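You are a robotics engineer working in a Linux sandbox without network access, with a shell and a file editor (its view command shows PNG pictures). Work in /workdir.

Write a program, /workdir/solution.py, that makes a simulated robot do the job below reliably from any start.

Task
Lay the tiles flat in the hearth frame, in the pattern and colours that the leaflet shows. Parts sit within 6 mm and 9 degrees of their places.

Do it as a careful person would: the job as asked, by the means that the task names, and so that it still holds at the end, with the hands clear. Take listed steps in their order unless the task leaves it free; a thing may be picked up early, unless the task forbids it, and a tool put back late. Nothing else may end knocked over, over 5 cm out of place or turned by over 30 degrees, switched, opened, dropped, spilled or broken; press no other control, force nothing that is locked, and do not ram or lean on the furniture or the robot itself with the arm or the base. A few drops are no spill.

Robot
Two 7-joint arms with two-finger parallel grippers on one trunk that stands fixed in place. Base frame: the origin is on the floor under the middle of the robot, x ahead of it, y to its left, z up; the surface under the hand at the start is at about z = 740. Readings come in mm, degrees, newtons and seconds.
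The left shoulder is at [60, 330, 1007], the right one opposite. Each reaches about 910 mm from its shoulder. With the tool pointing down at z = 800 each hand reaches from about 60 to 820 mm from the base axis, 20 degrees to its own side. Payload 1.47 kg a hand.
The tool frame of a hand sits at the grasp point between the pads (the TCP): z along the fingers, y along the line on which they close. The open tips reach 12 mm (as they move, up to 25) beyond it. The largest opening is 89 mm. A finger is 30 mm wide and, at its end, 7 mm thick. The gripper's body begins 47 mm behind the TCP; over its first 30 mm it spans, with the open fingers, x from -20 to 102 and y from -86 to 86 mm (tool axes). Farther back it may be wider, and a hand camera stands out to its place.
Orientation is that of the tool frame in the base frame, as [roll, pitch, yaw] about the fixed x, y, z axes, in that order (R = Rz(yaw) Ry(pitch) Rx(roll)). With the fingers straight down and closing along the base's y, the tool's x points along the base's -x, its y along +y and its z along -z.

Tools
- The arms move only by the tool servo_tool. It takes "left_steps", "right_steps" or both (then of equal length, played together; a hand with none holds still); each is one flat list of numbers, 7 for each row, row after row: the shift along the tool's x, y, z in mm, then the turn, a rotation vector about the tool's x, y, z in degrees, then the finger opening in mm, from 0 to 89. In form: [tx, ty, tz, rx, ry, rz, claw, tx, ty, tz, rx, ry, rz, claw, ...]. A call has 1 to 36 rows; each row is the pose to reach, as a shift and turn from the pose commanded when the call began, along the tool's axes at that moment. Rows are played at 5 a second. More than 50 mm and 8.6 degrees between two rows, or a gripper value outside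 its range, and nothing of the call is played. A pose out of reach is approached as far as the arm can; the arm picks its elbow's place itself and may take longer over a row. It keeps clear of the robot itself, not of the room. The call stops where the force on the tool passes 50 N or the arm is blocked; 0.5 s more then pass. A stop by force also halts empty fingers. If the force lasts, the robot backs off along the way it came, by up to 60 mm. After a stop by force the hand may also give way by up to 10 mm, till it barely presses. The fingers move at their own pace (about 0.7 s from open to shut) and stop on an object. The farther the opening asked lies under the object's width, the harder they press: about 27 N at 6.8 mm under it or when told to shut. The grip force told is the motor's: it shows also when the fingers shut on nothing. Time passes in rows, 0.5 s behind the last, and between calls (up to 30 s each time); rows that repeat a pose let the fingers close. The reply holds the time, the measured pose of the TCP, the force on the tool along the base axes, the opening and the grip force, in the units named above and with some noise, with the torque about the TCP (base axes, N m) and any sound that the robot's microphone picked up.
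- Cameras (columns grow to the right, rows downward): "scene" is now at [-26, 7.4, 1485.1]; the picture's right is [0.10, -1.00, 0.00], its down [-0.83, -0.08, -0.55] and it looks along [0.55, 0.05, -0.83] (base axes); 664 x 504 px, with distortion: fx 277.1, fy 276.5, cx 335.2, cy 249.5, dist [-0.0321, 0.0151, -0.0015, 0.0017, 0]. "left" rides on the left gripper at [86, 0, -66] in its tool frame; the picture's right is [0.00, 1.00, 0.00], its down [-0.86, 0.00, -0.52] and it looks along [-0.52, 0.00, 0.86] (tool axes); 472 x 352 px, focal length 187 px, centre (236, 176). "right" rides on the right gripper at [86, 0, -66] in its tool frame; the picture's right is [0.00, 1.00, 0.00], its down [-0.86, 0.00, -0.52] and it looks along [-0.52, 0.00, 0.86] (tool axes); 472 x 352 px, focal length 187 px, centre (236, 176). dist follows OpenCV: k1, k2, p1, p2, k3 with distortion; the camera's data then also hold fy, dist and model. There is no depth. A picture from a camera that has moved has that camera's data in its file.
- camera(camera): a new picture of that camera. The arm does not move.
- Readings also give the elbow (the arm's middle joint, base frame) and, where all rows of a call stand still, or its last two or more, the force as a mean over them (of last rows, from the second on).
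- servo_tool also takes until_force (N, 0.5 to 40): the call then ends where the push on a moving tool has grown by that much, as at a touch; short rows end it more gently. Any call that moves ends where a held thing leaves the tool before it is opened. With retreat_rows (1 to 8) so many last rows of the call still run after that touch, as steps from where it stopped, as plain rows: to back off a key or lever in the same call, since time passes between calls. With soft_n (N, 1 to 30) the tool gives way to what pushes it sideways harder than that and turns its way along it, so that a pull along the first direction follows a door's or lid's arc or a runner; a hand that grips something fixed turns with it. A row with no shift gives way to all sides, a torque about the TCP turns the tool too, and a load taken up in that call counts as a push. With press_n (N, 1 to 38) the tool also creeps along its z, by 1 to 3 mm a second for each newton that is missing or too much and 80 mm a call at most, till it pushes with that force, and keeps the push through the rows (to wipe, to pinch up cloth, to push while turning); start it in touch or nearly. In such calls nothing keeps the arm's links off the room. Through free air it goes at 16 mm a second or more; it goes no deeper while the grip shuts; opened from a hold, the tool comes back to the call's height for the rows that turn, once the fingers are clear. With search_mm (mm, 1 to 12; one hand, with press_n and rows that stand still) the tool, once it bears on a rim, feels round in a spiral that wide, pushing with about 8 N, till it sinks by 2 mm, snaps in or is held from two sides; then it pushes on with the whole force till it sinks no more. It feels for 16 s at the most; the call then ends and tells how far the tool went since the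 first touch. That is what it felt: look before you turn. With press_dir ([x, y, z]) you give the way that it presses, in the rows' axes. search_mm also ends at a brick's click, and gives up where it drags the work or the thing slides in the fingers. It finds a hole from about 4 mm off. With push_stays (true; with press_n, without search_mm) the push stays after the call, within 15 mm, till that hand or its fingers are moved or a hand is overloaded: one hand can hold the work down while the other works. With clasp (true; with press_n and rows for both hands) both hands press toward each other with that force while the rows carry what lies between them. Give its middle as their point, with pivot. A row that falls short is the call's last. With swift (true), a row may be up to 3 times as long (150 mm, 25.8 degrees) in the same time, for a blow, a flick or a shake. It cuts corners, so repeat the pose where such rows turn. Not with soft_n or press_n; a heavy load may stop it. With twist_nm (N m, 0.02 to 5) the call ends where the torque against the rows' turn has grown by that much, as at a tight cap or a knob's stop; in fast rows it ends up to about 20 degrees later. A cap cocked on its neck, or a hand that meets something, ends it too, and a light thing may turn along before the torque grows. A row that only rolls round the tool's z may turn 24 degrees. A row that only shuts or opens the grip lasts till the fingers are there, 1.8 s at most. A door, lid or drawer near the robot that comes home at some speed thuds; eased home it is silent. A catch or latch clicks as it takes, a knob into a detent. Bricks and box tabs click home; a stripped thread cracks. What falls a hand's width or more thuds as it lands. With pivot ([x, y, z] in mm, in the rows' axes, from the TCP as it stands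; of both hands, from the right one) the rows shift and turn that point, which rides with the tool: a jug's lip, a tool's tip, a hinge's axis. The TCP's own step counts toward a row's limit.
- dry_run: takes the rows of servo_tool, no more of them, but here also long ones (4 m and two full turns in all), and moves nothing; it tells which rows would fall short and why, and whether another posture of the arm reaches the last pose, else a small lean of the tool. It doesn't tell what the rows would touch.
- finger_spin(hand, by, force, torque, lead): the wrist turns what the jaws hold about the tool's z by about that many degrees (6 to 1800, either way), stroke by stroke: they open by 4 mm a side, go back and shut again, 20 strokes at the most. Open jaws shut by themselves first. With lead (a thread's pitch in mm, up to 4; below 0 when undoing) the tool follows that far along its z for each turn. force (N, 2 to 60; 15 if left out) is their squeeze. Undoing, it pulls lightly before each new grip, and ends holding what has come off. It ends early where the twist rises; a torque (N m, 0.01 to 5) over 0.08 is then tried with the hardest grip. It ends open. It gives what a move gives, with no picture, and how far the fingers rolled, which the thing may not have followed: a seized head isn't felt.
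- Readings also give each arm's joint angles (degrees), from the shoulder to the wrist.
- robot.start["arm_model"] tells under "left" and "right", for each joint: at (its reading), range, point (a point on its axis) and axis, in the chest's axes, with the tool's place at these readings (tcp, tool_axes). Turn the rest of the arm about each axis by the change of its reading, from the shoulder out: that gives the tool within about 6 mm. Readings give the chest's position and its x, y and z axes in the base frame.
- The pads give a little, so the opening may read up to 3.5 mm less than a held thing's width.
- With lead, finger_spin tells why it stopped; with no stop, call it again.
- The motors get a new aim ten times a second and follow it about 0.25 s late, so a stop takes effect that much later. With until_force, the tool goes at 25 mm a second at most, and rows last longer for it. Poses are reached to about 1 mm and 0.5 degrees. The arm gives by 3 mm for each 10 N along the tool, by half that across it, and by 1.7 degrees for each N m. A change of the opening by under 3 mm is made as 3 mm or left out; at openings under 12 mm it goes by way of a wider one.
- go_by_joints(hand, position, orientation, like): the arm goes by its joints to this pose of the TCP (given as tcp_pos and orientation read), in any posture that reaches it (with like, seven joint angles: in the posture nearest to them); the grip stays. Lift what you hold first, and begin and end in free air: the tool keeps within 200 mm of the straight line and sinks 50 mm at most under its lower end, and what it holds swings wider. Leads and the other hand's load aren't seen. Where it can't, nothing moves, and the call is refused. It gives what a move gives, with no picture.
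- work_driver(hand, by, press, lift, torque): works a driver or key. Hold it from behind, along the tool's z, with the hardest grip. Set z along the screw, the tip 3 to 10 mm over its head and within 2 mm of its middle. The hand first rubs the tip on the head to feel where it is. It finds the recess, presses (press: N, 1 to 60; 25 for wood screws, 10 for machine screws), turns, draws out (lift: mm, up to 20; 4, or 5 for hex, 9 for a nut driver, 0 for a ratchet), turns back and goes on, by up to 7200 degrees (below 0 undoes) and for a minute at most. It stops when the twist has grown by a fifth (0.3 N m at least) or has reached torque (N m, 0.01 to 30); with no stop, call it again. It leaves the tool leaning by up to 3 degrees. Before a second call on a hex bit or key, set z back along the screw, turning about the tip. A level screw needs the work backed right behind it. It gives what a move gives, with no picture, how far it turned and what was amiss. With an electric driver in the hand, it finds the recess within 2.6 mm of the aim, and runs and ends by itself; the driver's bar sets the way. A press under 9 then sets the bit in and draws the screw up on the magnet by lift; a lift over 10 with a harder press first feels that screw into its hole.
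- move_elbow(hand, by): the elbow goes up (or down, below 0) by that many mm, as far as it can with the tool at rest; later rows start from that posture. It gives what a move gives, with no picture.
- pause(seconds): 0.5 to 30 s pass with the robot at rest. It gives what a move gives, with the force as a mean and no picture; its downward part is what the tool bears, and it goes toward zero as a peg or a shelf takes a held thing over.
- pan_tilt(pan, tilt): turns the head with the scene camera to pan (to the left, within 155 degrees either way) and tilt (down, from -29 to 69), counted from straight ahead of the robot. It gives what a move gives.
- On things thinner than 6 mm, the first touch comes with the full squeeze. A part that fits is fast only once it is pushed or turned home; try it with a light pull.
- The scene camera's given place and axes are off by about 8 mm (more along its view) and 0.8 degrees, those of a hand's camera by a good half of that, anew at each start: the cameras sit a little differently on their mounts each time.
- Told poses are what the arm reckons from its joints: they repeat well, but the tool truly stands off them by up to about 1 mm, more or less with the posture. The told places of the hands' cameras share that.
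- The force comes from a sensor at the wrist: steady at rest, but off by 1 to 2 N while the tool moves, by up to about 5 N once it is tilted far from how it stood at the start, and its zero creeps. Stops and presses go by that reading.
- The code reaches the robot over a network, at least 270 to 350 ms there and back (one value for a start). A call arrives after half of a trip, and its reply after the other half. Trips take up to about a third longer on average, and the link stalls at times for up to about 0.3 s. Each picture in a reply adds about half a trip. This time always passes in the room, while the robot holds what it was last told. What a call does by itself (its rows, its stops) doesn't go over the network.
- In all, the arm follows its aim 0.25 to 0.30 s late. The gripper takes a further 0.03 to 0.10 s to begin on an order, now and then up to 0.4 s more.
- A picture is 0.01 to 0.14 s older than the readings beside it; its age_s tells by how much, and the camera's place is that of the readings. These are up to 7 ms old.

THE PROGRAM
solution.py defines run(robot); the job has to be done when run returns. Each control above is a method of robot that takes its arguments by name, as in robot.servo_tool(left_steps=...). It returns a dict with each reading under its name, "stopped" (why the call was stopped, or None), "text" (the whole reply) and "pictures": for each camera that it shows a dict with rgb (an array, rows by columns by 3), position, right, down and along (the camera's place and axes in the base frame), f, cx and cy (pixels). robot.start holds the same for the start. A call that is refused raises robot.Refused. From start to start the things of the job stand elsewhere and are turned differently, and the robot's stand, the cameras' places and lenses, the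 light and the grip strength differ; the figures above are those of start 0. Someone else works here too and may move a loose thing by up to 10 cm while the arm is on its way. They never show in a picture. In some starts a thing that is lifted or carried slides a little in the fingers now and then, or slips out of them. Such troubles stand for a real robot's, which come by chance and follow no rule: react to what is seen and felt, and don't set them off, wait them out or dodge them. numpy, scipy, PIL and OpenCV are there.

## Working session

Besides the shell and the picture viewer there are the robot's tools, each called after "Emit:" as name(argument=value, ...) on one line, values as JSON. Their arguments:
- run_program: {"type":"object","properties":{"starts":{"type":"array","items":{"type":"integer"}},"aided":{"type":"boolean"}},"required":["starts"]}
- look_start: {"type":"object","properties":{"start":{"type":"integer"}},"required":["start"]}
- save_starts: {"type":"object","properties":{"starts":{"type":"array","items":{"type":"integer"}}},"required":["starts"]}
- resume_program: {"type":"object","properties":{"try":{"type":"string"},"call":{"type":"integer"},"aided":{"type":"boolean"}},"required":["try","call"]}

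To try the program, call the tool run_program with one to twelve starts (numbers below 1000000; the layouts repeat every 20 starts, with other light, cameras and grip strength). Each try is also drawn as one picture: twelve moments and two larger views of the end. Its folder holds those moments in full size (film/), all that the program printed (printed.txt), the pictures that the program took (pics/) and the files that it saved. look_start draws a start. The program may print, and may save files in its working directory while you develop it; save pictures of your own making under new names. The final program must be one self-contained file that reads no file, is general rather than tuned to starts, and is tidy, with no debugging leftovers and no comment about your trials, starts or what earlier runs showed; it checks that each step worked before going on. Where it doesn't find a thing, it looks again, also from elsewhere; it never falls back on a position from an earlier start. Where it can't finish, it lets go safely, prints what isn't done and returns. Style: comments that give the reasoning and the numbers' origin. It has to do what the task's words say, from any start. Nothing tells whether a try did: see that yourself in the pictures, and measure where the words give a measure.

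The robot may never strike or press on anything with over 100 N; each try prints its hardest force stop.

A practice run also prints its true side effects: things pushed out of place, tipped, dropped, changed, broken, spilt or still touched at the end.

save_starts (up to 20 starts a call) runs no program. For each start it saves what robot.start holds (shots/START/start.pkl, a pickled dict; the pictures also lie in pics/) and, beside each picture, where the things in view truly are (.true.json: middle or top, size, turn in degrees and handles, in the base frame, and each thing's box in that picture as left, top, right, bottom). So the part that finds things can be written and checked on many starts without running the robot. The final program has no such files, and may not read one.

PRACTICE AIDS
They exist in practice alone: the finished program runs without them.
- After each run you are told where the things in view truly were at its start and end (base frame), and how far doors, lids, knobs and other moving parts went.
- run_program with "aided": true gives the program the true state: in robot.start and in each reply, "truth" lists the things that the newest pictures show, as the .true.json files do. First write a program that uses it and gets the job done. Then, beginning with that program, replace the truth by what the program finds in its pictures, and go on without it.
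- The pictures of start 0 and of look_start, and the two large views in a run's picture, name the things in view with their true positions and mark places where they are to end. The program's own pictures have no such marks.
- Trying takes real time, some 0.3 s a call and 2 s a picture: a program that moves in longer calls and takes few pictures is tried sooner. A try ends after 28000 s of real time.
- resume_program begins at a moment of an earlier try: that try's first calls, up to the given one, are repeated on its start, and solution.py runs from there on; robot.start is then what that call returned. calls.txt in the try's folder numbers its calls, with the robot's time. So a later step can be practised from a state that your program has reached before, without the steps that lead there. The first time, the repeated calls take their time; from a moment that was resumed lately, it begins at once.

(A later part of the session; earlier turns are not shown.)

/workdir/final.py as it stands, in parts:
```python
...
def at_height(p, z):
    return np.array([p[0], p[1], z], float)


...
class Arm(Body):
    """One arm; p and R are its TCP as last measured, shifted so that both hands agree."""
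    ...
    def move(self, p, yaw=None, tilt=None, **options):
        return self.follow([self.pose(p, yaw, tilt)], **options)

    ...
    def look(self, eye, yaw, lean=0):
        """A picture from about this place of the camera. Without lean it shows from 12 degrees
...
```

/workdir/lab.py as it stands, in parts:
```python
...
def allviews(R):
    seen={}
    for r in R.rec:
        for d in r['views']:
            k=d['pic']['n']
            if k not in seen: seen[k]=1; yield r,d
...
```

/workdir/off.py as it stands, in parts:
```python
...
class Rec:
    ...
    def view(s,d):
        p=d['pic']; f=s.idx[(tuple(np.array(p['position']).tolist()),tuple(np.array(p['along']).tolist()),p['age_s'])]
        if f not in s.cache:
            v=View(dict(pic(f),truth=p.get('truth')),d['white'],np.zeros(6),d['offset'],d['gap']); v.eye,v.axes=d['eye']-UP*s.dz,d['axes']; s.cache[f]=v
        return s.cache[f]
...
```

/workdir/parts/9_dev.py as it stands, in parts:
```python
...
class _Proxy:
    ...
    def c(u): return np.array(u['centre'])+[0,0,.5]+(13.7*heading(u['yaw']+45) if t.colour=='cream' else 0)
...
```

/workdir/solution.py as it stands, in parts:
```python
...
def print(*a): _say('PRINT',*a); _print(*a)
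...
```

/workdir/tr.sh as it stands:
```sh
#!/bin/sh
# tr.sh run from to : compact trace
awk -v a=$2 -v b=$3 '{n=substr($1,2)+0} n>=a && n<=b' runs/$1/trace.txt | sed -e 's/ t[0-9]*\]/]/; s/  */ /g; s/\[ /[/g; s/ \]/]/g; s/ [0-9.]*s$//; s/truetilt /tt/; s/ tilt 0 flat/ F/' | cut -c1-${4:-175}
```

Emit:
run_program(starts=[0,6,7,12,14], aided=true)

```text
start 0: the program ran to its end; ended at 776 s after 414 calls; force stops 0; side effects: none; picture: runs/012_start0/film.png
truly, at the start (base frame, mm): square tile middle [349.0, -93.0, 758.0], turned -5.0 degrees; oblong tile middle [533.0, 209.0, 758.0], turned -110.0 degrees; triangle tile middle [463.0, -164.0, 758.0], turned -85.0 degrees; square tile middle [348.0, -240.0, 758.0], turned 121.0 degrees; oblong tile middle [465.0, 175.0, 758.0], turned -85.0 degrees; triangle tile middle [463.0, -239.0, 758.0], turned -92.0 degrees; square tile middle [535.0, -163.0, 758.0], turned -85.0 degrees; oblong tile middle [618.0, 269.0, 756.0], turned -80.0 degrees; triangle tile middle [639.0, -170.0, 758.0], turned 171.0 degrees; square tile middle [350.0, -172.0, 758.0], turned -129.0 degrees; oblong tile middle [652.0, 151.0, 758.0], turned 61.0 degrees; triangle tile middle [608.0, -239.0, 758.0], turned -94.0 degrees; centre tile middle [650.0, -60.0, 758.0], turned -90.0 degrees; hearth frame middle [490.0, -10.0, 761.0], turned -90.0 degrees; folded orange t-shirt middle [551.0, -458.0, 769.0], turned -89.0 degrees; tiling board middle [625.0, -10.0, 746.0], turned -90.0 degrees
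truly, at the end (base frame, mm): square tile middle [431.0, -70.0, 771.0], turned -2.0 degrees; oblong tile middle [555.0, -11.0, 771.0], turned -91.0 degrees; triangle tile middle [516.0, -32.0, 771.0], turned -90.0 degrees; square tile middle [556.0, 51.0, 771.0], turned -91.0 degrees; oblong tile middle [431.0, -9.0, 771.0], turned -91.0 degrees; triangle tile middle [516.0, 12.0, 771.0], turned -1.0 degrees; square tile middle [554.0, -72.0, 771.0], turned -91.0 degrees; oblong tile middle [492.0, -71.0, 771.0], turned 180.0 degrees; triangle tile middle [471.0, -32.0, 771.0], turned 180.0 degrees; square tile middle [432.0, 53.0, 771.0], turned -91.0 degrees; oblong tile middle [496.0, 52.0, 771.0], turned -1.0 degrees; triangle tile middle [472.0, 14.0, 771.0], turned 88.0 degrees; centre tile middle [494.0, -10.0, 771.0], turned -46.0 degrees; orange t-shirt middle [508.0, 437.0, 788.0], its own corners (two of the hem, then the upper outer ends) [[516.0, 343.0, 747.0], [489.0, 447.0, 746.0], [637.0, 356.0, 756.0], [448.0, 367.0, 745.0]], the middle of its top edge [540.0, 547.0, 749.0], 12% lying open; laundry tote middle [530.0, 445.0, 782.0], turned -90.0 degrees; folded orange t-shirt middle [551.0, -458.0, 769.0], turned -89.0 degrees
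The leaflet shows a blue centre.
All 13 tiles lie in their places.

start 6: the program ran to its end; ended at 810 s after 427 calls; force stops 0; side effects: none; picture: runs/012_start6/film.png
truly, at the start (base frame, mm): square tile middle [329.0, 0.0, 758.0], turned -101.0 degrees; oblong tile middle [278.0, 351.0, 758.0], turned -88.0 degrees; triangle tile middle [331.0, -83.0, 758.0], turned 72.0 degrees; square tile middle [248.0, -95.0, 758.0], turned 23.0 degrees; oblong tile middle [365.0, 325.0, 758.0], turned -85.0 degrees; triangle tile middle [251.0, 141.0, 758.0], turned 80.0 degrees; square tile middle [435.0, -13.0, 758.0], turned -85.0 degrees; oblong tile middle [440.0, 325.0, 758.0], turned -92.0 degrees; triangle tile middle [559.0, 8.0, 758.0], turned -134.0 degrees; square tile middle [266.0, -24.0, 758.0], turned 79.0 degrees; oblong tile middle [538.0, 366.0, 758.0], turned -85.0 degrees; triangle tile middle [508.0, -89.0, 758.0], turned -94.0 degrees; centre tile middle [550.0, 90.0, 758.0], turned -90.0 degrees; hearth frame middle [390.0, 140.0, 761.0], turned -90.0 degrees; folded orange t-shirt middle [451.0, -307.0, 769.0], turned -89.0 degrees; spare tile middle [550.0, 190.0, 758.0], turned -86.0 degrees
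truly, at the end (base frame, mm): square tile middle [329.0, 77.0, 771.0], turned -88.0 degrees; oblong tile middle [392.0, 79.0, 771.0], turned -177.0 degrees; triangle tile middle [368.0, 117.0, 771.0], turned -177.0 degrees; square tile middle [447.0, 204.0, 771.0], turned -88.0 degrees; oblong tile middle [327.0, 138.0, 771.0], turned -88.0 degrees; triangle tile middle [365.0, 162.0, 771.0], turned 91.0 degrees; square tile middle [453.0, 80.0, 771.0], turned -88.0 degrees; oblong tile middle [450.0, 141.0, 771.0], turned -88.0 degrees; triangle tile middle [410.0, 164.0, 771.0], turned 3.0 degrees; square tile middle [326.0, 199.0, 771.0], turned 92.0 degrees; oblong tile middle [387.0, 202.0, 771.0], turned 2.0 degrees; triangle tile middle [412.0, 120.0, 771.0], turned -88.0 degrees; centre tile middle [389.0, 140.0, 771.0], turned -132.0 degrees; orange t-shirt middle [408.0, 587.0, 788.0], its own corners (two of the hem, then the upper outer ends) [[416.0, 493.0, 747.0], [389.0, 597.0, 746.0], [537.0, 506.0, 756.0], [348.0, 518.0, 745.0]], the middle of its top edge [440.0, 697.0, 749.0], 12% lying open; folded orange t-shirt middle [451.0, -307.0, 769.0], turned -89.0 degrees; folded orange t-shirt middle [457.0, -303.0, 749.0], turned -91.0 degrees
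The leaflet shows a blue centre.
Setback: the left arm fell short of [278. 352. 824.].
All 13 tiles lie in their places.

start 7: the program ran to its end; ended at 854 s after 462 calls; force stops 0; side effects: none; picture: runs/012_start7/film.png
truly, at the start (base frame, mm): square tile middle [349.0, -64.0, 758.0], turned -64.0 degrees; oblong tile middle [374.0, 336.0, 758.0], turned 29.0 degrees; triangle tile middle [345.0, 84.0, 758.0], turned -75.0 degrees; square tile middle [403.0, -123.0, 758.0], turned -2.0 degrees; oblong tile middle [562.0, 369.0, 755.0], turned 178.0 degrees; triangle tile middle [473.0, -104.0, 758.0], turned 145.0 degrees; square tile middle [538.0, -77.0, 758.0], turned -10.0 degrees; oblong tile middle [481.0, 282.0, 758.0], turned 74.0 degrees; triangle tile middle [608.0, -64.0, 758.0], turned -87.0 degrees; square tile middle [535.0, -138.0, 758.0], turned -92.0 degrees; oblong tile middle [548.0, 243.0, 758.0], turned 95.0 degrees; triangle tile middle [658.0, -148.0, 758.0], turned 81.0 degrees; centre tile middle [637.0, 33.0, 758.0], turned 76.0 degrees; folded orange t-shirt middle [551.0, -358.0, 769.0], turned -89.0 degrees; folded orange t-shirt middle [557.0, -353.0, 749.0], turned -91.0 degrees; hearth frame middle [490.0, 90.0, 761.0], turned -90.0 degrees
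truly, at the end (base frame, mm): square tile middle [427.0, 152.0, 771.0], turned -89.0 degrees; oblong tile middle [551.0, 93.0, 771.0], turned -89.0 degrees; triangle tile middle [345.0, 84.0, 758.0], turned -75.0 degrees; square tile middle [429.0, 30.0, 771.0], turned 1.0 degrees; oblong tile middle [492.0, 31.0, 771.0], turned -179.0 degrees; triangle tile middle [473.0, -104.0, 758.0], turned 145.0 degrees; square tile middle [553.0, 32.0, 771.0], turned 1.0 degrees; oblong tile middle [489.0, 153.0, 771.0], turned 1.0 degrees; triangle tile middle [608.0, -64.0, 758.0], turned -87.0 degrees; square tile middle [550.0, 156.0, 771.0], turned 1.0 degrees; oblong tile middle [429.0, 92.0, 771.0], turned 91.0 degrees; triangle tile middle [658.0, -148.0, 758.0], turned 81.0 degrees; centre tile middle [637.0, 33.0, 758.0], turned 76.0 degrees; tiling board middle [625.0, 90.0, 746.0], turned -90.0 degrees; leaflet middle [814.0, 90.0, 885.0], turned -90.0 degrees; spare tile middle [650.0, 140.0, 758.0], turned -86.0 degrees
The leaflet shows a blue centre.
Setback: the laid tiles leave no room for the next.
Setback: the left arm fell short of [ 574. -122.  824.].
Setback: the left arm fell short of [471. 400. 921.].
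Setback: the left arm fell short of [485. 411. 921.].
Setback: the left arm fell short of [499. 395. 921.].
Setback: the left arm fell short of [ 574. -122.  824.].
Setback: the left arm fell short of [508. 402. 921.].
Setback: the left arm fell short of [483. 379. 921.].
Setback: the left arm fell short of [474. 418. 921.].
Setback: the left arm fell short of [ 471. -171.  824.].
Setback: the left arm fell short of [467. 401. 921.].
Setback: the left arm fell short of [474. 408. 921.].
Setback: the left arm fell short of [657. -26. 824.].
Setback: the left arm fell short of [464. 404. 921.].
Not done: missing or out of place: triangle, triangle, triangle, triangle, blue centre.

start 12: the program ran to its end; ended at 1307 s after 646 calls; force stops 0; side effects: none; picture: runs/012_start12/film.png
truly, at the start (base frame, mm): square tile middle [408.0, -127.0, 758.0], turned 3.0 degrees; oblong tile middle [450.0, 208.0, 758.0], turned 82.0 degrees; triangle tile middle [513.0, -164.0, 758.0], turned -85.0 degrees; square tile middle [426.0, -229.0, 758.0], turned -85.0 degrees; oblong tile middle [515.0, 175.0, 758.0], turned -85.0 degrees; triangle tile middle [513.0, -239.0, 758.0], turned -92.0 degrees; square tile middle [590.0, -185.0, 758.0], turned 25.0 degrees; oblong tile middle [537.0, 272.0, 755.0], turned 148.0 degrees; triangle tile middle [658.0, -164.0, 758.0], turned -87.0 degrees; square tile middle [728.0, -188.0, 758.0], turned 151.0 degrees; oblong tile middle [707.0, 134.0, 758.0], turned -89.0 degrees; triangle tile middle [658.0, -239.0, 758.0], turned -94.0 degrees; centre tile middle [688.0, -71.0, 758.0], turned 103.0 degrees; hearth frame middle [540.0, -10.0, 761.0], turned -90.0 degrees; tiling board middle [675.0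, -10.0, 746.0], turned -90.0 degrees; folded orange t-shirt middle [601.0, -458.0, 769.0], turned -89.0 degrees
truly, at the end (base frame, mm): square tile middle [479.0, -71.0, 771.0], turned -1.0 degrees; oblong tile middle [601.0, -9.0, 771.0], turned 90.0 degrees; triangle tile middle [563.0, -32.0, 771.0], turned -90.0 degrees; square tile middle [478.0, 53.0, 771.0], turned -90.0 degrees; oblong tile middle [478.0, -10.0, 771.0], turned -90.0 degrees; triangle tile middle [517.0, -32.0, 771.0], turned 180.0 degrees; square tile middle [602.0, -71.0, 771.0], turned 0.0 degrees; oblong tile middle [541.0, -70.0, 771.0], turned -180.0 degrees; triangle tile middle [562.0, 14.0, 771.0], turned 0.0 degrees; square tile middle [601.0, 53.0, 771.0], turned -180.0 degrees; oblong tile middle [540.0, 52.0, 771.0], turned -180.0 degrees; triangle tile middle [518.0, 14.0, 771.0], turned 91.0 degrees; centre tile middle [540.0, -10.0, 771.0], turned 136.0 degrees; orange t-shirt middle [578.0, 434.0, 787.0], its own corners (two of the hem, then the upper outer ends) [[585.0, 338.0, 748.0], [559.0, 444.0, 746.0], [708.0, 352.0, 756.0], [517.0, 365.0, 745.0]], the middle of its top edge [614.0, 543.0, 749.0], 12% lying open; folded orange t-shirt middle [601.0, -458.0, 769.0], turned -89.0 degrees; laundry tote middle [601.0, 441.0, 782.0], turned -91.0 degrees
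The leaflet shows a blue centre.
Setback: the right arm fell short of [599. 299. 784.].
Setback: the left arm fell short of [601. 306. 787.].
Setback: a finger came down on something by the oblong.
Setback: a finger came down on something by the oblong.
Setback: a finger came down on something by the oblong.
Setback: a finger came down on something by the oblong.
All 13 tiles lie in their places.

start 14: the program ran to its end; ended at 1728 s after 841 calls; force stops 0; side effects: none; picture: runs/012_start14/film.png
truly, at the start (base frame, mm): square tile middle [390.0, -63.0, 758.0], turned -87.0 degrees; oblong tile middle [352.0, 359.0, 758.0], turned -98.0 degrees; triangle tile middle [351.0, 82.0, 758.0], turned 95.0 degrees; square tile middle [390.0, -138.0, 758.0], turned -94.0 degrees; oblong tile middle [447.0, 232.0, 758.0], turned -3.0 degrees; triangle tile middle [457.0, -132.0, 758.0], turned -83.0 degrees; square tile middle [527.0, -52.0, 758.0], turned -91.0 degrees; oblong tile middle [540.0, 275.0, 758.0], turned -92.0 degrees; triangle tile middle [651.0, -29.0, 758.0], turned 147.0 degrees; square tile middle [454.0, -51.0, 758.0], turned 160.0 degrees; oblong tile middle [585.0, 370.0, 755.0], turned -8.0 degrees; triangle tile middle [567.0, -131.0, 758.0], turned 29.0 degrees; centre tile middle [650.0, 40.0, 758.0], turned -90.0 degrees; hearth frame middle [490.0, 90.0, 761.0], turned -90.0 degrees; tiling board middle [625.0, 90.0, 746.0], turned -90.0 degrees; spare tile middle [650.0, 140.0, 758.0], turned -86.0 degrees
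truly, at the end (base frame, mm): square tile middle [429.0, 151.0, 771.0], turned -90.0 degrees; oblong tile middle [491.0, 31.0, 771.0], turned -179.0 degrees; triangle tile middle [469.0, 114.0, 771.0], turned 90.0 degrees; square tile middle [552.0, 152.0, 771.0], turned 0.0 degrees; oblong tile middle [490.0, 152.0, 771.0], turned 0.0 degrees; triangle tile middle [514.0, 70.0, 771.0], turned -90.0 degrees; square tile middle [552.0, 29.0, 771.0], turned -90.0 degrees; oblong tile middle [552.0, 92.0, 771.0], turned -90.0 degrees; triangle tile middle [468.0, 69.0, 771.0], turned -179.0 degrees; square tile middle [429.0, 28.0, 771.0], turned 180.0 degrees; oblong tile middle [429.0, 89.0, 771.0], turned -90.0 degrees; triangle tile middle [514.0, 112.0, 771.0], turned 0.0 degrees; centre tile middle [491.0, 92.0, 771.0], turned -134.0 degrees; orange t-shirt middle [508.0, 537.0, 788.0], its own corners (two of the hem, then the upper outer ends) [[516.0, 443.0, 747.0], [489.0, 547.0, 746.0], [637.0, 456.0, 756.0], [448.0, 467.0, 745.0]], the middle of its top edge [540.0, 647.0, 749.0], 12% lying open; folded orange t-shirt middle [551.0, -358.0, 769.0], turned -89.0 degrees; laundry tote middle [530.0, 545.0, 782.0], turned -90.0 degrees
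The leaflet shows a blue centre.
Setback: the fingers missed the triangle.
Setback: the tile slipped out of the fingers.
Setback: a finger came down on something by the triangle.
Setback: a finger came down on something by the triangle.
Setback: the triangle is not where it was.
Setback: a finger came down on something by the triangle.
Setback: the triangle is not where it was.
Setback: the triangle is not where it was.
Setback: the tile slipped out of the fingers.
All 13 tiles lie in their places.
```

View /workdir/runs/012_start0/film.png

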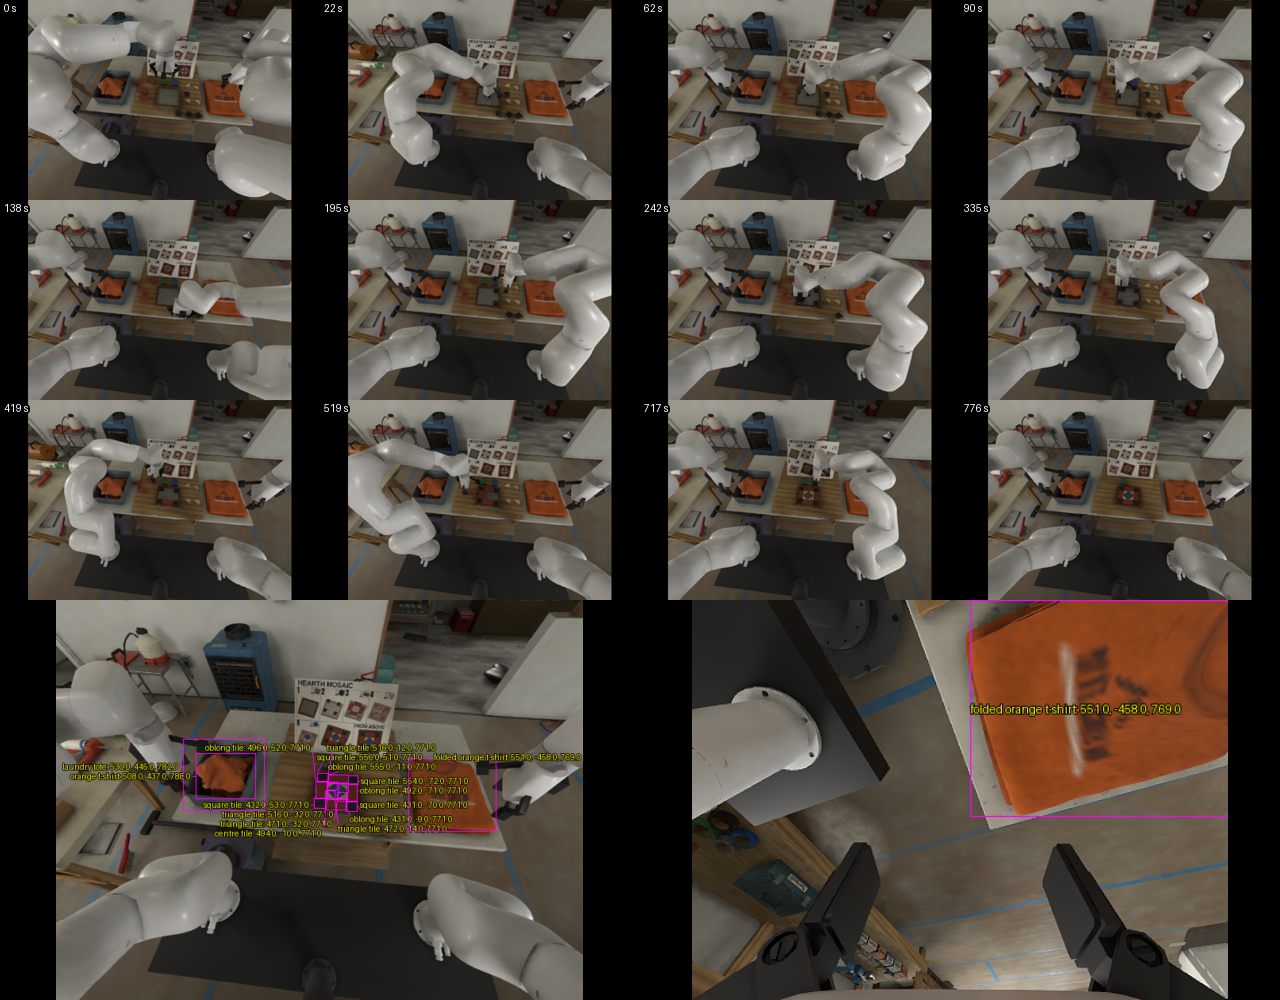

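```bash
cd /workdir; ./tr.sh 012_start7 215 300 150 | grep -v "hearth\|locate 7"; grep -n "" runs/012_start7/calls.txt | sed -n '283,292p' | cut -c1-260
```

```text
[218] taken True gap 38.9 off [0.3 -0.3 -0.1]
[218] lay [0. 62.5] yaw 1
[220] hold [1.1 0.6 0.4] pitch 1.1 score 1.42 cert 1.34 gap 38.9 | err [-1. -0.9 0.5] -0.1 tt0
[223] feel False [-0.2 -0.3 0.2]
[230] locate 2 red [488.6 152.5 771.5] yaw -178.7 F ov 0.95 cert 1.43 flat 1.72 free +0.01 (tilt 1 dz 0.6) | err [-0.4 -1.5 0.] 0.3 tt0
[230] SEAT red [1.1 -1.6] [2. 0.6]
[230] HANDLE red [562.3 367.8 755.6] yaw -2.3 tilt 26 ODD 1
[234] locate 2 red [561.8 368.1 755.2] yaw 178.2 tilt 26 ODD ov 0.95 cert 1.26 flat 1.06 free +0.43 (tilt 26 dz -3.3) | err [-0.2 -1.9 0.7] 0.2 tt25
[238] locate 4 red [561.7 367.9 755.6] yaw -2.1 tilt 26 ODD ov 0.94 cert 1.25 flat 1.16 free +0.35 (tilt 26 dz -2.9) | err [-0.3 -2.1 1.1] -0.1 tt25
[238] take left cost 133 [561.7 367.9 773.6] yaw 268 twist -96 [0. -0.] w 80.8 open 89 depth 10.0 False
[244] taken False gap 79.9 off [-0.1 1.2 0.]
[244] ASIDE
[246] feel True [0.4 -0.6 13.8] F [-0.3 0.4 0.8] T [-0.04 -0.08 -0.01]
[248] HANDLE red [557.8 287.8 758.5] yaw -14.9 F 1
[252] locate 2 red [559.6 289.1 758.5] yaw 165.8 F ov 0.95 cert 1.19 flat 1.58 free +0.01 (tilt 1 dz -0.4) | err [-0.4 -0.9 0.] -0.2 tt0
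[252] take left cost 0 [559.6 289.1 783.7] yaw -14 twist -10 [-0. -0.] w 39.0 open 51 depth 5.5 True
[257] taken True gap 38.9 off [0.4 0.3 -0.1]
[257] lay [-0. -62.5] yaw 2
[259] hold [-0.1 1. 0.3] pitch 0.8 score 1.40 cert 1.33 gap 38.9 | err [-0.9 -1.3 -1.] 0.6 tt0
[261] feel False [0.1 0.7 -0.3]
[268] locate 2 red [491.6 30. 771.5] yaw 1.3 F ov 0.96 cert 1.45 flat 1.72 free +0.00 (tilt 0 dz 0.7) | err [-0.4 -1. 0.] 0.3 tt0
[268] SEAT red [0.6 0.9] [1.1 0.2]
[268] PRINT Setback: the laid tiles leave no room for the next.
[270] SURVEY
[284] survey done 14
[284] REVIEW 7
[292] locate 4 black [550. 154.6 771.5] yaw 91.0 F ov 0.74 cert 0.82 flat 1.27 free +0.04 (tilt 4 dz 0.1) | err [0. -1.4 0.] -0.0 tt0
[292] locate 4 black [425.4 150.7 771.5] yaw -178.8 F ov 0.73 cert 0.96 flat 1.29 free +0.01 (tilt 1 dz 0.3) | err [-1.6 -1.3 0.] 0.2 tt0
[292] locate 4 black [429.8 28.4 771.5] yaw 1.3 F ov 0.91 cert 0.99 flat 1.32 free +0.03 (tilt 2 dz 0.8) | err [-2.2 -1.6 0.] 0.3 tt0
[292] locate 4 black [552.2 30.6 771.5] yaw -88.4 F ov 0.89 cert 1.07 flat 1.32 free +0.05 (tilt 5 dz 0.9) | err [-0.8 -1.4 0.] 0.6 tt0
[292] locate 4 red [488.3 152.7 771.5] yaw 1.4 F ov 0.95 cert 1.29 flat 1.52 free +0.05 (tilt 1 dz 1.3) | err [-0.7 -1.3 0.] 0.4 tt0
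[292] locate 4 red [427.6 90.8 771.5] yaw -89.2 F ov 0.95 cert 1.39 flat 1.67 free +0.06 (tilt 2 dz 1.1) | err [-1.4 -1.2 0.] -0.2 tt0
[292] locate 4 red [492. 29.2 771.5] yaw 1.0 F ov 0.94 cert 1.26 flat 1.61 free +0.03 (tilt 2 dz 1.3) | err [-0. -1.8 0.] -0.0 tt0
[292] SLIDE black [429.8 28.4 771.5] yaw 1.3 F [-2.1 -1.3] -0.0
[292] DRAG black [429.8 28.4 771.5] yaw 1.3 F [-2.1 -1.3] -0.0
[294] feel True [0.3 -0.4 16.] F [0. 0.2 0.9] T [-0.01 0. 0.01]
283:283 509.3 s servo_tool
284:284 509.7 s camera
285:285 516.9 s servo_tool
286:286 517.2 s camera
287:287 519.2 s servo_tool
288:288 519.5 s camera
289:289 521.5 s servo_tool
290:290 521.9 s camera
291:291 523.9 s servo_tool
292:292 524.3 s camera
```

```bash
cd /workdir && ./tr.sh 012_start7 0 215 130 | grep "SEAT\|lay \|SLIDE\|calib\|rim"; ./tr.sh 012_start7 268 284 130 | cut -c1-110; ./tr.sh 012_start7 294 345 130 | grep -v "hearth\|locate 7"; ls runs/012_start7; sed -n '300,330p' runs/012_start7/calls.txt | tr '\n' ';'
```

```text
[24] rim [489.5 88.4] -0.24 [-1.61 9.44 -7.57 -0.09 -0.11 0.31] [(64, 64), (37, 37), (49, 49), (57, 57), (46, 46), (53, 53), (44, 
[24] calibrated right [0. 0. -1.3] [1.04 1.01 0.95]
[45] rim [491.6 88.] -0.07 [0.43 -3.08 3.24 0.1 -0.55 1.01] [(63, 63), (31, 31), (35, 35), (53, 53), (34, 34), (51, 51), (46, 46)]
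[45] calibrated left [2.1 -0.5 -0.2] [1.05 1.02 0.93]
[67] lay [62.5 -62.5] yaw 90
[78] SEAT black [-0.7 1.5] [1.7 0.]
[86] lay [-62.5 -62.5] yaw 90
[97] SEAT black [1.5 1.3] [2. 0.2]
[105] lay [-62.5 62.5] yaw 360
[117] SEAT black [1.5 -2.6] [3. 0.1]
[117] SLIDE black [428.1 147.2 771.5] yaw 90.6 F [-1.6 2.6] 0.1
[132] SEAT black [1.1 -0.8] [1.3 1.4]
[140] lay [62.5 62.5] yaw 271
[151] SEAT black [-0.2 -2.7] [2.7 0.5]
[151] SLIDE black [548.8 149.8 771.5] yaw 91.0 F [0.2 2.7] 0.5
[165] SEAT black [1. -2.8] [2.9 1.]
[165] SLIDE black [549.4 152.4 771.5] yaw -89.0 F [-1.1 2.7] 1.0
[180] SEAT black [1.3 -2.6] [2.9 1.2]
[188] lay [-62.5 0.] yaw -88
[199] SEAT red [2.3 0.3] [2.3 0.5]
[199] SLIDE red [429.1 90.1 771.5] yaw 90.6 F [-2.3 -0.4] 0.5
[210] SEAT red [1.4 0.6] [1.5 0.5]
[268] hearth 2 8 moved [-0.1 0.1] 0.0 fit 0.80
[268] locate 2 red [491.6 30. 771.5] yaw 1.3 F ov 0.96 cert 1.45 flat 1.72 free +0.00 (tilt 0 dz 0.7) | err [-
[268] SEAT red [0.6 0.9] [1.1 0.2]
[268] PRINT Setback: the laid tiles leave no room for the next.
[270] SURVEY
[284] hearth 7 120 moved [-0.8 -0.8] 0.5 fit 0.82
[284] hearth 7 8 moved [-0.1 0.5] -0.1 fit 0.81
[284] survey done 14
[284] REVIEW 7
[294] feel True [0.3 -0.4 16.] F [0. 0.2 0.9] T [-0.01 0. 0.01]
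[301] locate 2 black [432.3 28.8 771.5] yaw 0.9 F ov 0.93 cert 1.15 flat 1.56 free +0.04 (tilt 1 dz 1.2) | err [0.3 -1.2 0.] -0.1 
[301] SEAT black [4.2 1.1] [4.3 0.4]
[301] SLIDE black [432.3 28.8 771.5] yaw 0.9 F [-4.2 -1.1] 0.4
[301] DRAG black [432.3 28.8 771.5] yaw 0.9 F [-4.2 -1.1] 0.4
[303] feel True [0.2 -0.6 15.8] F [-0.1 0. 0.4] T [0. 0. 0.]
[310] locate 2 black [428.9 28.7 771.5] yaw -179.0 F ov 0.89 cert 1.11 flat 1.57 free +0.01 (tilt 3 dz 0.1) | err [-0.1 -1.3 0.] 0
[310] SEAT black [0.7 1.2] [1.4 0.3]
[310] HANDLE red [373.1 334.8 758.5] yaw 29.2 F 1
[314] locate 2 red [373.3 334.9 758.5] yaw -150.6 F ov 0.92 cert 1.23 flat 1.55 free +0.03 (tilt 2 dz 0.9) | err [-0.7 -1.1 0.] 0.
[314] take left cost 129 [373.3 334.9 770.6] yaw -61 twist -62 [0. -0.] w 80.0 open 89 depth 10.0 False
[320] taken False gap 79.9 off [-0.2 0.6 0.4]
[320] ASIDE
[322] feel True [-0. -0.6 19.4] F [-0.3 0.2 0.9] T [0. -0.07 0.01]
[324] HANDLE red [436.9 266.7 758.5] yaw -165.0 F 1
[328] locate 2 red [437.8 267.2 758.5] yaw -165.0 F ov 0.95 cert 1.37 flat 1.68 free +0.01 (tilt 1 dz -0.5) | err [-0.2 -0.8 0.] -
[328] take left cost 0 [437.8 267.2 783.7] yaw 15 twist 24 [-0. -0.] w 39.0 open 51 depth 5.5 True
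[332] taken True gap 38.9 off [-0.3 -0.2 0.3]
[332] lay [62.5 0.] yaw 271
[334] hold [0.2 -0.9 -0.2] pitch 0.9 score 0.79 cert 0.68 gap 38.9 | err [-0.9 -0.6 -0.5] 0.3 tt0
[337] feel False [0.2 -0.1 0.3]
[344] locate 2 red [550.1 92.6 771.5] yaw 91.2 F ov 0.95 cert 1.35 flat 1.57 free +0.03 (tilt 1 dz 1.2) | err [-0.9 -0.4 0.] 0.2 t
[344] SEAT red [0.1 0.1] [0.1 0.2]
[344] HANDLE cream [617.2 -74.8 758.5] yaw -132.5 F 4
[345] PRINT Setback: the left arm fell short of [574. -122. 824.].
calls.txt
film
film.png
pics
printed.txt
rec.pkl
solution.py
trace.txt
300 551.1 s servo_tool;301 551.5 s camera;302 554.6 s servo_tool;303 556.6 s servo_tool;304 558.2 s servo_tool;305 560.0 s servo_tool;306 561.2 s servo_tool;307 562.9 s servo_tool;308 563.2 s camera;309 565.0 s servo_tool;310 565.3 s camera;311 570.6 s servo_tool;312 571.0 s camera;313 573.3 s servo_tool;314 573.7 s camera;315 576.4 s servo_tool;316 577.8 s servo_tool;317 579.3 s servo_tool;318 580.7 s servo_tool;319 583.2 s servo_tool;320 585.1 s servo_tool;321 588.0 s servo_tool;322 590.0 s servo_tool;323 591.6 s servo_tool;324 592.8 s servo_tool;325 596.7 s servo_tool;326 597.0 s camera;327 598.8 s servo_tool;328 599.1 s camera;329 601.8 s servo_tool;330 603.3 s servo_tool;
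```

```bash
cd /workdir && cat final.py > solution.py && cat >> solution.py <<'E'

def run(robot):
    print(robot.start['left_joint angles'], robot.start['left_tcp_pos'], robot.start['left_elbow'])
    print({k:[j['range'] for j in v['joints']] if isinstance(v,dict) and 'joints' in v else str(v)[:600] for k,v in robot.start.get('arm_model',{}).items()})
    f=robot.servo_tool
    class P:
        start=robot.start; Refused=robot.Refused
        def __getattr__(s,n):
            def g(**k):
                r=getattr(robot,n)(**k)
                if n!='camera': print(n,r['text'][:230].replace('\n',' '),'|',r['left_joint angles'],r['left_elbow'])
                return r
            return g
    arm=Arm(P(),'left'); print(arm.roll)
    for f in (lambda:arm.look(np.array([632,-58.6,890.]),47.5),lambda:arm.move(at_height(arm.p,850)),lambda:arm.look(np.array([490,340,1010.]),-90,18),arm.park,lambda:arm.look(np.array([490,340,1010.]),-90,18)):
        try: f()
        except Mishap as e: print(e)
E
```

```text
(no output)
```

Emit:
resume_program(try="012_start7", call=343, aided=true)

```text
start 7: the program ran to its end; ended at 634 s after 5 calls; force stops 0; side effects: none; picture: runs/013_start7/film.png
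truly, at the start (base frame, mm): square tile middle [349.0, -64.0, 758.0], turned -64.0 degrees; oblong tile middle [374.0, 336.0, 758.0], turned 29.0 degrees; triangle tile middle [345.0, 84.0, 758.0], turned -75.0 degrees; square tile middle [403.0, -123.0, 758.0], turned -2.0 degrees; oblong tile middle [562.0, 369.0, 755.0], turned 178.0 degrees; triangle tile middle [473.0, -104.0, 758.0], turned 145.0 degrees; square tile middle [538.0, -77.0, 758.0], turned -10.0 degrees; oblong tile middle [481.0, 282.0, 758.0], turned 74.0 degrees; triangle tile middle [608.0, -64.0, 758.0], turned -87.0 degrees; square tile middle [535.0, -138.0, 758.0], turned -92.0 degrees; oblong tile middle [548.0, 243.0, 758.0], turned 95.0 degrees; triangle tile middle [658.0, -148.0, 758.0], turned 81.0 degrees; centre tile middle [637.0, 33.0, 758.0], turned 76.0 degrees; folded orange t-shirt middle [551.0, -358.0, 769.0], turned -89.0 degrees; folded orange t-shirt middle [557.0, -353.0, 749.0], turned -91.0 degrees; hearth frame middle [490.0, 90.0, 761.0], turned -90.0 degrees
truly, at the end (base frame, mm): square tile middle [427.0, 152.0, 771.0], turned -89.0 degrees; oblong tile middle [551.0, 93.0, 771.0], turned -89.0 degrees; triangle tile middle [345.0, 84.0, 758.0], turned -75.0 degrees; square tile middle [429.0, 30.0, 771.0], turned 1.0 degrees; oblong tile middle [492.0, 31.0, 771.0], turned -179.0 degrees; triangle tile middle [473.0, -104.0, 758.0], turned 145.0 degrees; square tile middle [553.0, 32.0, 771.0], turned 1.0 degrees; oblong tile middle [489.0, 153.0, 771.0], turned 1.0 degrees; triangle tile middle [608.0, -64.0, 758.0], turned -87.0 degrees; square tile middle [550.0, 156.0, 771.0], turned 1.0 degrees; oblong tile middle [429.0, 92.0, 771.0], turned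 91.0 degrees; triangle tile middle [658.0, -148.0, 758.0], turned 81.0 degrees; centre tile middle [637.0, 33.0, 758.0], turned 76.0 degrees; tiling board middle [625.0, 90.0, 746.0], turned -90.0 degrees; hearth frame middle [490.0, 93.0, 761.0], turned -89.0 degrees; spare tile middle [650.0, 140.0, 758.0], turned -86.0 degrees
[0.4582, 0.8888, -0.0009], [0.0003, 0.0008, 1.0]], 'slides': [False, False, False, False, False, False, False], 'tcp", 'right': "{'at': [78.71, -22.56, -66.01, 119.91, -21.72, 71.04, -158.0], 'range': [[-175.0, 175.0], [-116.0, 118.0], [-175.0, 175.0], [-3.0, 181.0], [-175.0, 175.0], [-95.0, 178.0], [-175.0, 175.0]], 'point': [[60.0, -330.0, 0.0], [60.0, -330.0, 0.0], [38.0, -440.2, 270.6], [88.9, -430.3, 278.8], [422.0, -327.8, 235.4], [422.0, -327.8, 235.4], [492.4, -299.5, 138.4]], 'axis': [[0.0, 0.0, 1.0], [-0.9806, 0.1958, 0.0], [-0.0751, -0.3762, 0.9235], [-0.2334, 0.907, 0.3505], [0.8778, 0.3516, -0.3253], [-0.3716, 0.9284, 0.0006], [-0.0007, 0.0004, -1.0]], 'slides': [False, False, False, False, False, False, Fa"}
-88.69982546685328
servo_tool time: 629.9 left_tcp_pos: [567.1, -67.0, 850.3] left_orientation: [179.3, -0.1, 13.3] left_wrist_force: [-0.1, 1.2, -0.2] left_ft_torque: [-0.16, -0.02, 0.0] left_finger_gap: 88.4 left_gripper_force: 0.0 left_joint angles: [175.3, | [175.3, -79.0, -89.8, 74.2, -79.5, 92.5, 83.1] [351.0, 301.1, 1062.9]
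the left arm fell short of [ 574. -122.  824.]
servo_tool time: 631.2 left_tcp_pos: [567.1, -66.8, 850.1] left_orientation: [179.4, -0.2, 13.1] left_wrist_force: [0.1, 1.6, -0.4] left_ft_torque: [-0.22, 0.02, -0.01] left_finger_gap: 88.4 left_gripper_force: 0.1 left_joint angles: [175.3, | [175.3, -78.9, -90.0, 74.2, -79.4, 92.4, 83.0] [351.0, 300.9, 1064.0]
servo_tool time: 632.2 left_tcp_pos: [567.5, -65.4, 861.8] left_orientation: [179.4, -0.1, 13.6] left_wrist_force: [-0.1, 1.4, -0.3] left_ft_torque: [-0.18, -0.01, -0.01] left_finger_gap: 88.4 left_gripper_force: 0.1 left_joint angles: [175. | [175.4, -77.9, -89.4, 73.7, -78.6, 93.3, 83.2] [350.2, 301.0, 1069.0]
the left arm fell short of [490. 401. 921.]
servo_tool time: 633.2 left_tcp_pos: [568.7, -64.3, 872.5] left_orientation: [179.4, -0.1, 13.6] left_wrist_force: [-0.2, 1.0, 0.1] left_ft_torque: [-0.14, -0.02, -0.01] left_finger_gap: 88.4 left_gripper_force: 0.0 left_joint angles: [175.6 | [175.6, -77.0, -89.0, 72.9, -77.9, 94.2, 82.7] [348.2, 300.1, 1074.1]
the left arm fell short of [568. -65. 960.]
servo_tool time: 634.3 left_tcp_pos: [569.1, -62.4, 882.0] left_orientation: [179.4, -0.2, 14.1] left_wrist_force: [-0.3, 1.3, -0.3] left_ft_torque: [-0.18, -0.04, -0.01] left_finger_gap: 88.4 left_gripper_force: 0.0 left_joint angles: [175. | [175.6, -76.2, -88.5, 72.5, -77.3, 94.8, 83.0] [347.0, 299.9, 1077.9]
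the left arm fell short of [490. 401. 921.]
```

```bash
cd /workdir && grep -n "PRINT" runs/012_start12/trace.txt runs/012_start6/trace.txt| cut -c1-110; ./tr.sh 012_start12 236 420 150 | grep -v "hearth\|locate 7\|locate 4 black\|feel\|hold\|SEAT\|lay \|REVIEW\|SURVEY" | head -60
```

```text
runs/012_start12/trace.txt:11:[45 t90] PRINT The leaflet shows a blue centre.
runs/012_start12/trace.txt:123:[237 t459] PRINT Setback: the right arm fell short of [599. 299. 784.].
runs/012_start12/trace.txt:155:[282 t556] PRINT Setback: the left arm fell short of [601. 306. 787.].
runs/012_start12/trace.txt:188:[328 t659] PRINT Setback: a finger came down on something by the oblong.
runs/012_start12/trace.txt:214:[367 t746] PRINT Setback: a finger came down on something by the oblong.
runs/012_start12/trace.txt:231:[404 t822] PRINT Setback: a finger came down on something by the oblong.
runs/012_start12/trace.txt:256:[450 t918] PRINT Setback: a finger came down on something by the oblong.
runs/012_start12/trace.txt:370:[646 t1306] PRINT All 13 tiles lie in their places.
runs/012_start6/trace.txt:11:[45 t91] PRINT The leaflet shows a blue centre.
runs/012_start6/trace.txt:132:[248 t460] PRINT Setback: the left arm fell short of [278. 352. 824.].
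runs/012_start6/trace.txt:239:[427 t810] PRINT All 13 tiles lie in their places.
[236] locate 4 red [599.5 299.1 746.5] yaw -21.7 F ov 0.89 cert 1.05 flat 1.12 free +0.00 (tilt 2 dz 0.3) | err [0.5 -0.9 0.] -1.7 tt0
[236] DRAG red [599.5 299.1 746.5] yaw -21.7 F [0. 15.] 0
[237] PRINT Setback: the right arm fell short of [599. 299. 784.].
[253] survey done 14
[261] locate 4 red [600.3 -9. 771.5] yaw -90.1 F ov 0.94 cert 1.31 flat 1.63 free +0.02 (tilt 1 dz 0.9) | err [-0.7 -1. 0.] -0.1 tt0
[261] locate 4 red [538.7 52.8 771.5] yaw 0.2 F ov 0.94 cert 1.25 flat 1.54 free +0.03 (tilt 1 dz 0.9) | err [-1.3 -0.2 0.] 0.2 tt0
[261] locate 4 red [476.4 -9.8 771.5] yaw -89.7 F ov 0.94 cert 1.25 flat 1.58 free +0.06 (tilt 1 dz 1.9) | err [-1.6 0.2 0.] 0.3 tt0
[261] SLIDE black [598.5 -70.4 771.5] yaw -90.5 F [2.7 -0.3] 0.8
[261] take right cost 0 [598.5 -70.4 796.7] yaw 90 twist 64 [0. -0.] w 39.0 open 51 depth 5.5 True
[266] taken True gap 38.7 off [0.1 0.1 0.3]
[275] locate 2 black [599.6 -69.3 771.5] yaw 89.6 F ov 0.89 cert 1.03 flat 1.44 free +0.03 (tilt 1 dz -0.1) | err [-0.4 0.7 0.] -0.4 tt0
[275] HANDLE red [599.5 299.1 746.5] yaw -21.7 F 1
[281] locate 2 red [598.2 298.6 746.5] yaw 159.3 F ov 0.93 cert 1.01 flat 1.52 free +0.00 (tilt 6 dz 0.4) | err [-0.8 -1.4 0.] -0.7 tt0
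[281] take left cost 1165 [601. 306. 758.6] yaw 249 twist -108 [-0. -0.] w 80.0 open 89 depth 10.0 False
[282] PRINT Setback: the left arm fell short of [601. 306. 787.].
[300] survey done 14
[308] locate 4 red [600.6 -8.9 771.5] yaw -90.1 F ov 0.94 cert 1.26 flat 1.60 free +0.05 (tilt 1 dz 1.7) | err [-0.4 -0.9 0.] -0.1 tt0
[308] locate 4 red [539. 52.7 771.5] yaw 0.2 F ov 0.94 cert 1.16 flat 1.49 free +0.07 (tilt 1 dz 1.7) | err [-1. -0.3 0.] 0.2 tt0
[308] locate 4 red [476.5 -9.8 771.5] yaw -90.0 F ov 0.94 cert 1.19 flat 1.55 free +0.09 (tilt 1 dz 2.0) | err [-1.5 0.2 0.] 0.0 tt0
[308] SLIDE black [475.9 50.6 771.5] yaw -179.3 F [-0. 2.9] -0.5
[308] DRAG black [475.9 50.6 771.5] yaw -179.3 F [-0. 2.9] -0.5
[317] locate 2 black [476. 52. 771.5] yaw -89.8 F ov 0.86 cert 0.93 flat 1.37 free +0.04 (tilt 4 dz -1.0) | err [-1. -1. 0.] 0.2 tt0
[317] HANDLE red [603. 291.2 746.5] yaw 165.8 F 1
[323] locate 2 red [601.9 289.6 746.5] yaw 165.4 F ov 0.95 cert 1.07 flat 1.56 free +0.01 (tilt 3 dz 0.3) | err [-1.1 -1.4 0.] -0.6 tt0
[323] take left cost 825 [603.9 297.4 758.6] yaw 255 twist -101 [-0. -0.] w 80.0 open 89 depth 10.0 False
[328] PRINT Setback: a finger came down on something by the oblong.
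[348] survey done 14
[356] locate 4 red [600.8 -9. 771.5] yaw -90.2 F ov 0.94 cert 1.27 flat 1.62 free +0.05 (tilt 1 dz 1.3) | err [-0.2 -1. 0.] -0.2 tt0
[356] locate 4 red [539.1 52.8 771.5] yaw 0.2 F ov 0.94 cert 1.20 flat 1.51 free +0.06 (tilt 1 dz 2.0) | err [-0.9 -0.2 0.] 0.2 tt0
[356] locate 4 red [476.6 -9.7 771.5] yaw 90.2 F ov 0.94 cert 1.23 flat 1.57 free +0.08 (tilt 1 dz 1.9) | err [-1.4 0.3 0.] 0.2 tt0
[356] HANDLE red [601.9 289.6 746.5] yaw 165.4 F 1
[362] locate 2 red [602. 289.7 746.5] yaw -15.1 F ov 0.95 cert 1.09 flat 1.56 free +0.01 (tilt 1 dz 1.7) | err [-1. -1.3 0.] -1.1 tt0
[362] take left cost 843 [604. 297.5 758.6] yaw 255 twist -102 [-0. -0.] w 80.0 open 86 depth 10.0 False
[367] PRINT Setback: a finger came down on something by the oblong.
[387] survey done 14
[395] locate 4 red [600.7 -8.7 771.5] yaw -90.0 F ov 0.94 cert 1.29 flat 1.62 free +0.04 (tilt 1 dz 1.3) | err [-0.3 -0.7 0.] -0.0 tt0
[395] locate 4 red [538.9 52.9 771.5] yaw -179.8 F ov 0.94 cert 1.21 flat 1.51 free +0.06 (tilt 0 dz 1.7) | err [-1.1 -0.1 0.] 0.2 tt0
[395] locate 4 red [476.5 -9.7 771.5] yaw 90.3 F ov 0.94 cert 1.23 flat 1.57 free +0.07 (tilt 1 dz 1.7) | err [-1.5 0.3 0.] 0.3 tt0
[395] HANDLE red [602. 289.7 746.5] yaw -15.1 F 1
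[401] locate 2 red [601.9 289.7 746.5] yaw 164.8 F ov 0.95 cert 1.11 flat 1.57 free +0.00 (tilt 1 dz 0.5) | err [-1.1 -1.3 0.] -1.2 tt0
[401] take left cost 833 [604. 297.4 758.6] yaw 255 twist -102 [-0. -0.] w 80.0 open 89 depth 10.0 False
[404] PRINT Setback: a finger came down on something by the oblong.
```

```bash
cd /workdir && ./tr.sh 012_start12 420 470 150 | grep -v "hearth\|locate 7\|locate 4 black\|hold\|SEAT\|lay \|REVIEW\|SURVEY\|locate 4 red" | head -20; cat > z5.py <<'E'
from off import *
from lab import allviews
R=Rec('012_start12'); last={}
for r,d in allviews(R):
    for u in d['pic']['truth'] or []:
        if 'tote' in u['name'] or u['name']=='orange t-shirt':
            k=(u['centre'],u['yaw'])
            if last.get(u['name'])!=k: print(d['pic']['n'],u['name'],u['centre'],u['size'],u['yaw'],u['foot_top_z']); last[u['name']]=k
r=[r for r in R.rec if r['kind']=='locate' and r['n']==323][0]
r2=[r for r in R.rec if r['kind']=='hearth' and r['n']==348][0]
ims=[R.view(d).picture['rgb'][...,::-1] for d in r['views']+r2['views'][-2:]]
cv2.imwrite('v/c.png',cv2.resize(np.uint8(255*(np.vstack([np.hstack(ims[:2]),np.hstack(ims[2:])])/255)**.7),None,fx=1.5,fy=1.5))
E
python3 z5.py | head -20
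```

```text
[424] survey done 14
[432] SLIDE black [476.2 50.6 771.5] yaw 89.9 F [0.1 3.1] 0.2
[432] DRAG black [476.2 50.6 771.5] yaw 89.9 F [0.1 3.1] 0.2
[434] feel True [0.1 0.9 15.8] F [-0.3 -0.5 0.5] T [0.05 -0.02 -0.01]
[441] locate 2 black [477.3 53.5 771.5] yaw -89.7 F ov 0.84 cert 0.86 flat 1.41 free +0.02 (tilt 1 dz -0.3) | err [-0.7 0.5 0.] 0.3 tt0
[441] HANDLE red [602.7 291.3 746.5] yaw 166.0 F 1
[447] locate 2 red [602. 289.8 746.5] yaw 165.3 F ov 0.95 cert 1.06 flat 1.56 free +0.02 (tilt 8 dz 0.6) | err [-1. -1.2 0.] -0.7 tt0
[447] take left cost 831 [604.1 297.5 758.6] yaw 255 twist -101 [-0. -0.] w 80.0 open 86 depth 10.0 False
[450] PRINT Setback: a finger came down on something by the oblong.
[470] survey done 14Traceback (most recent call last):
  File "/workdir/z5.py", line 7, in <module>
    k=(u['centre'],u['yaw'])
                   ~^^^^^^^
KeyError: 'yaw'
```

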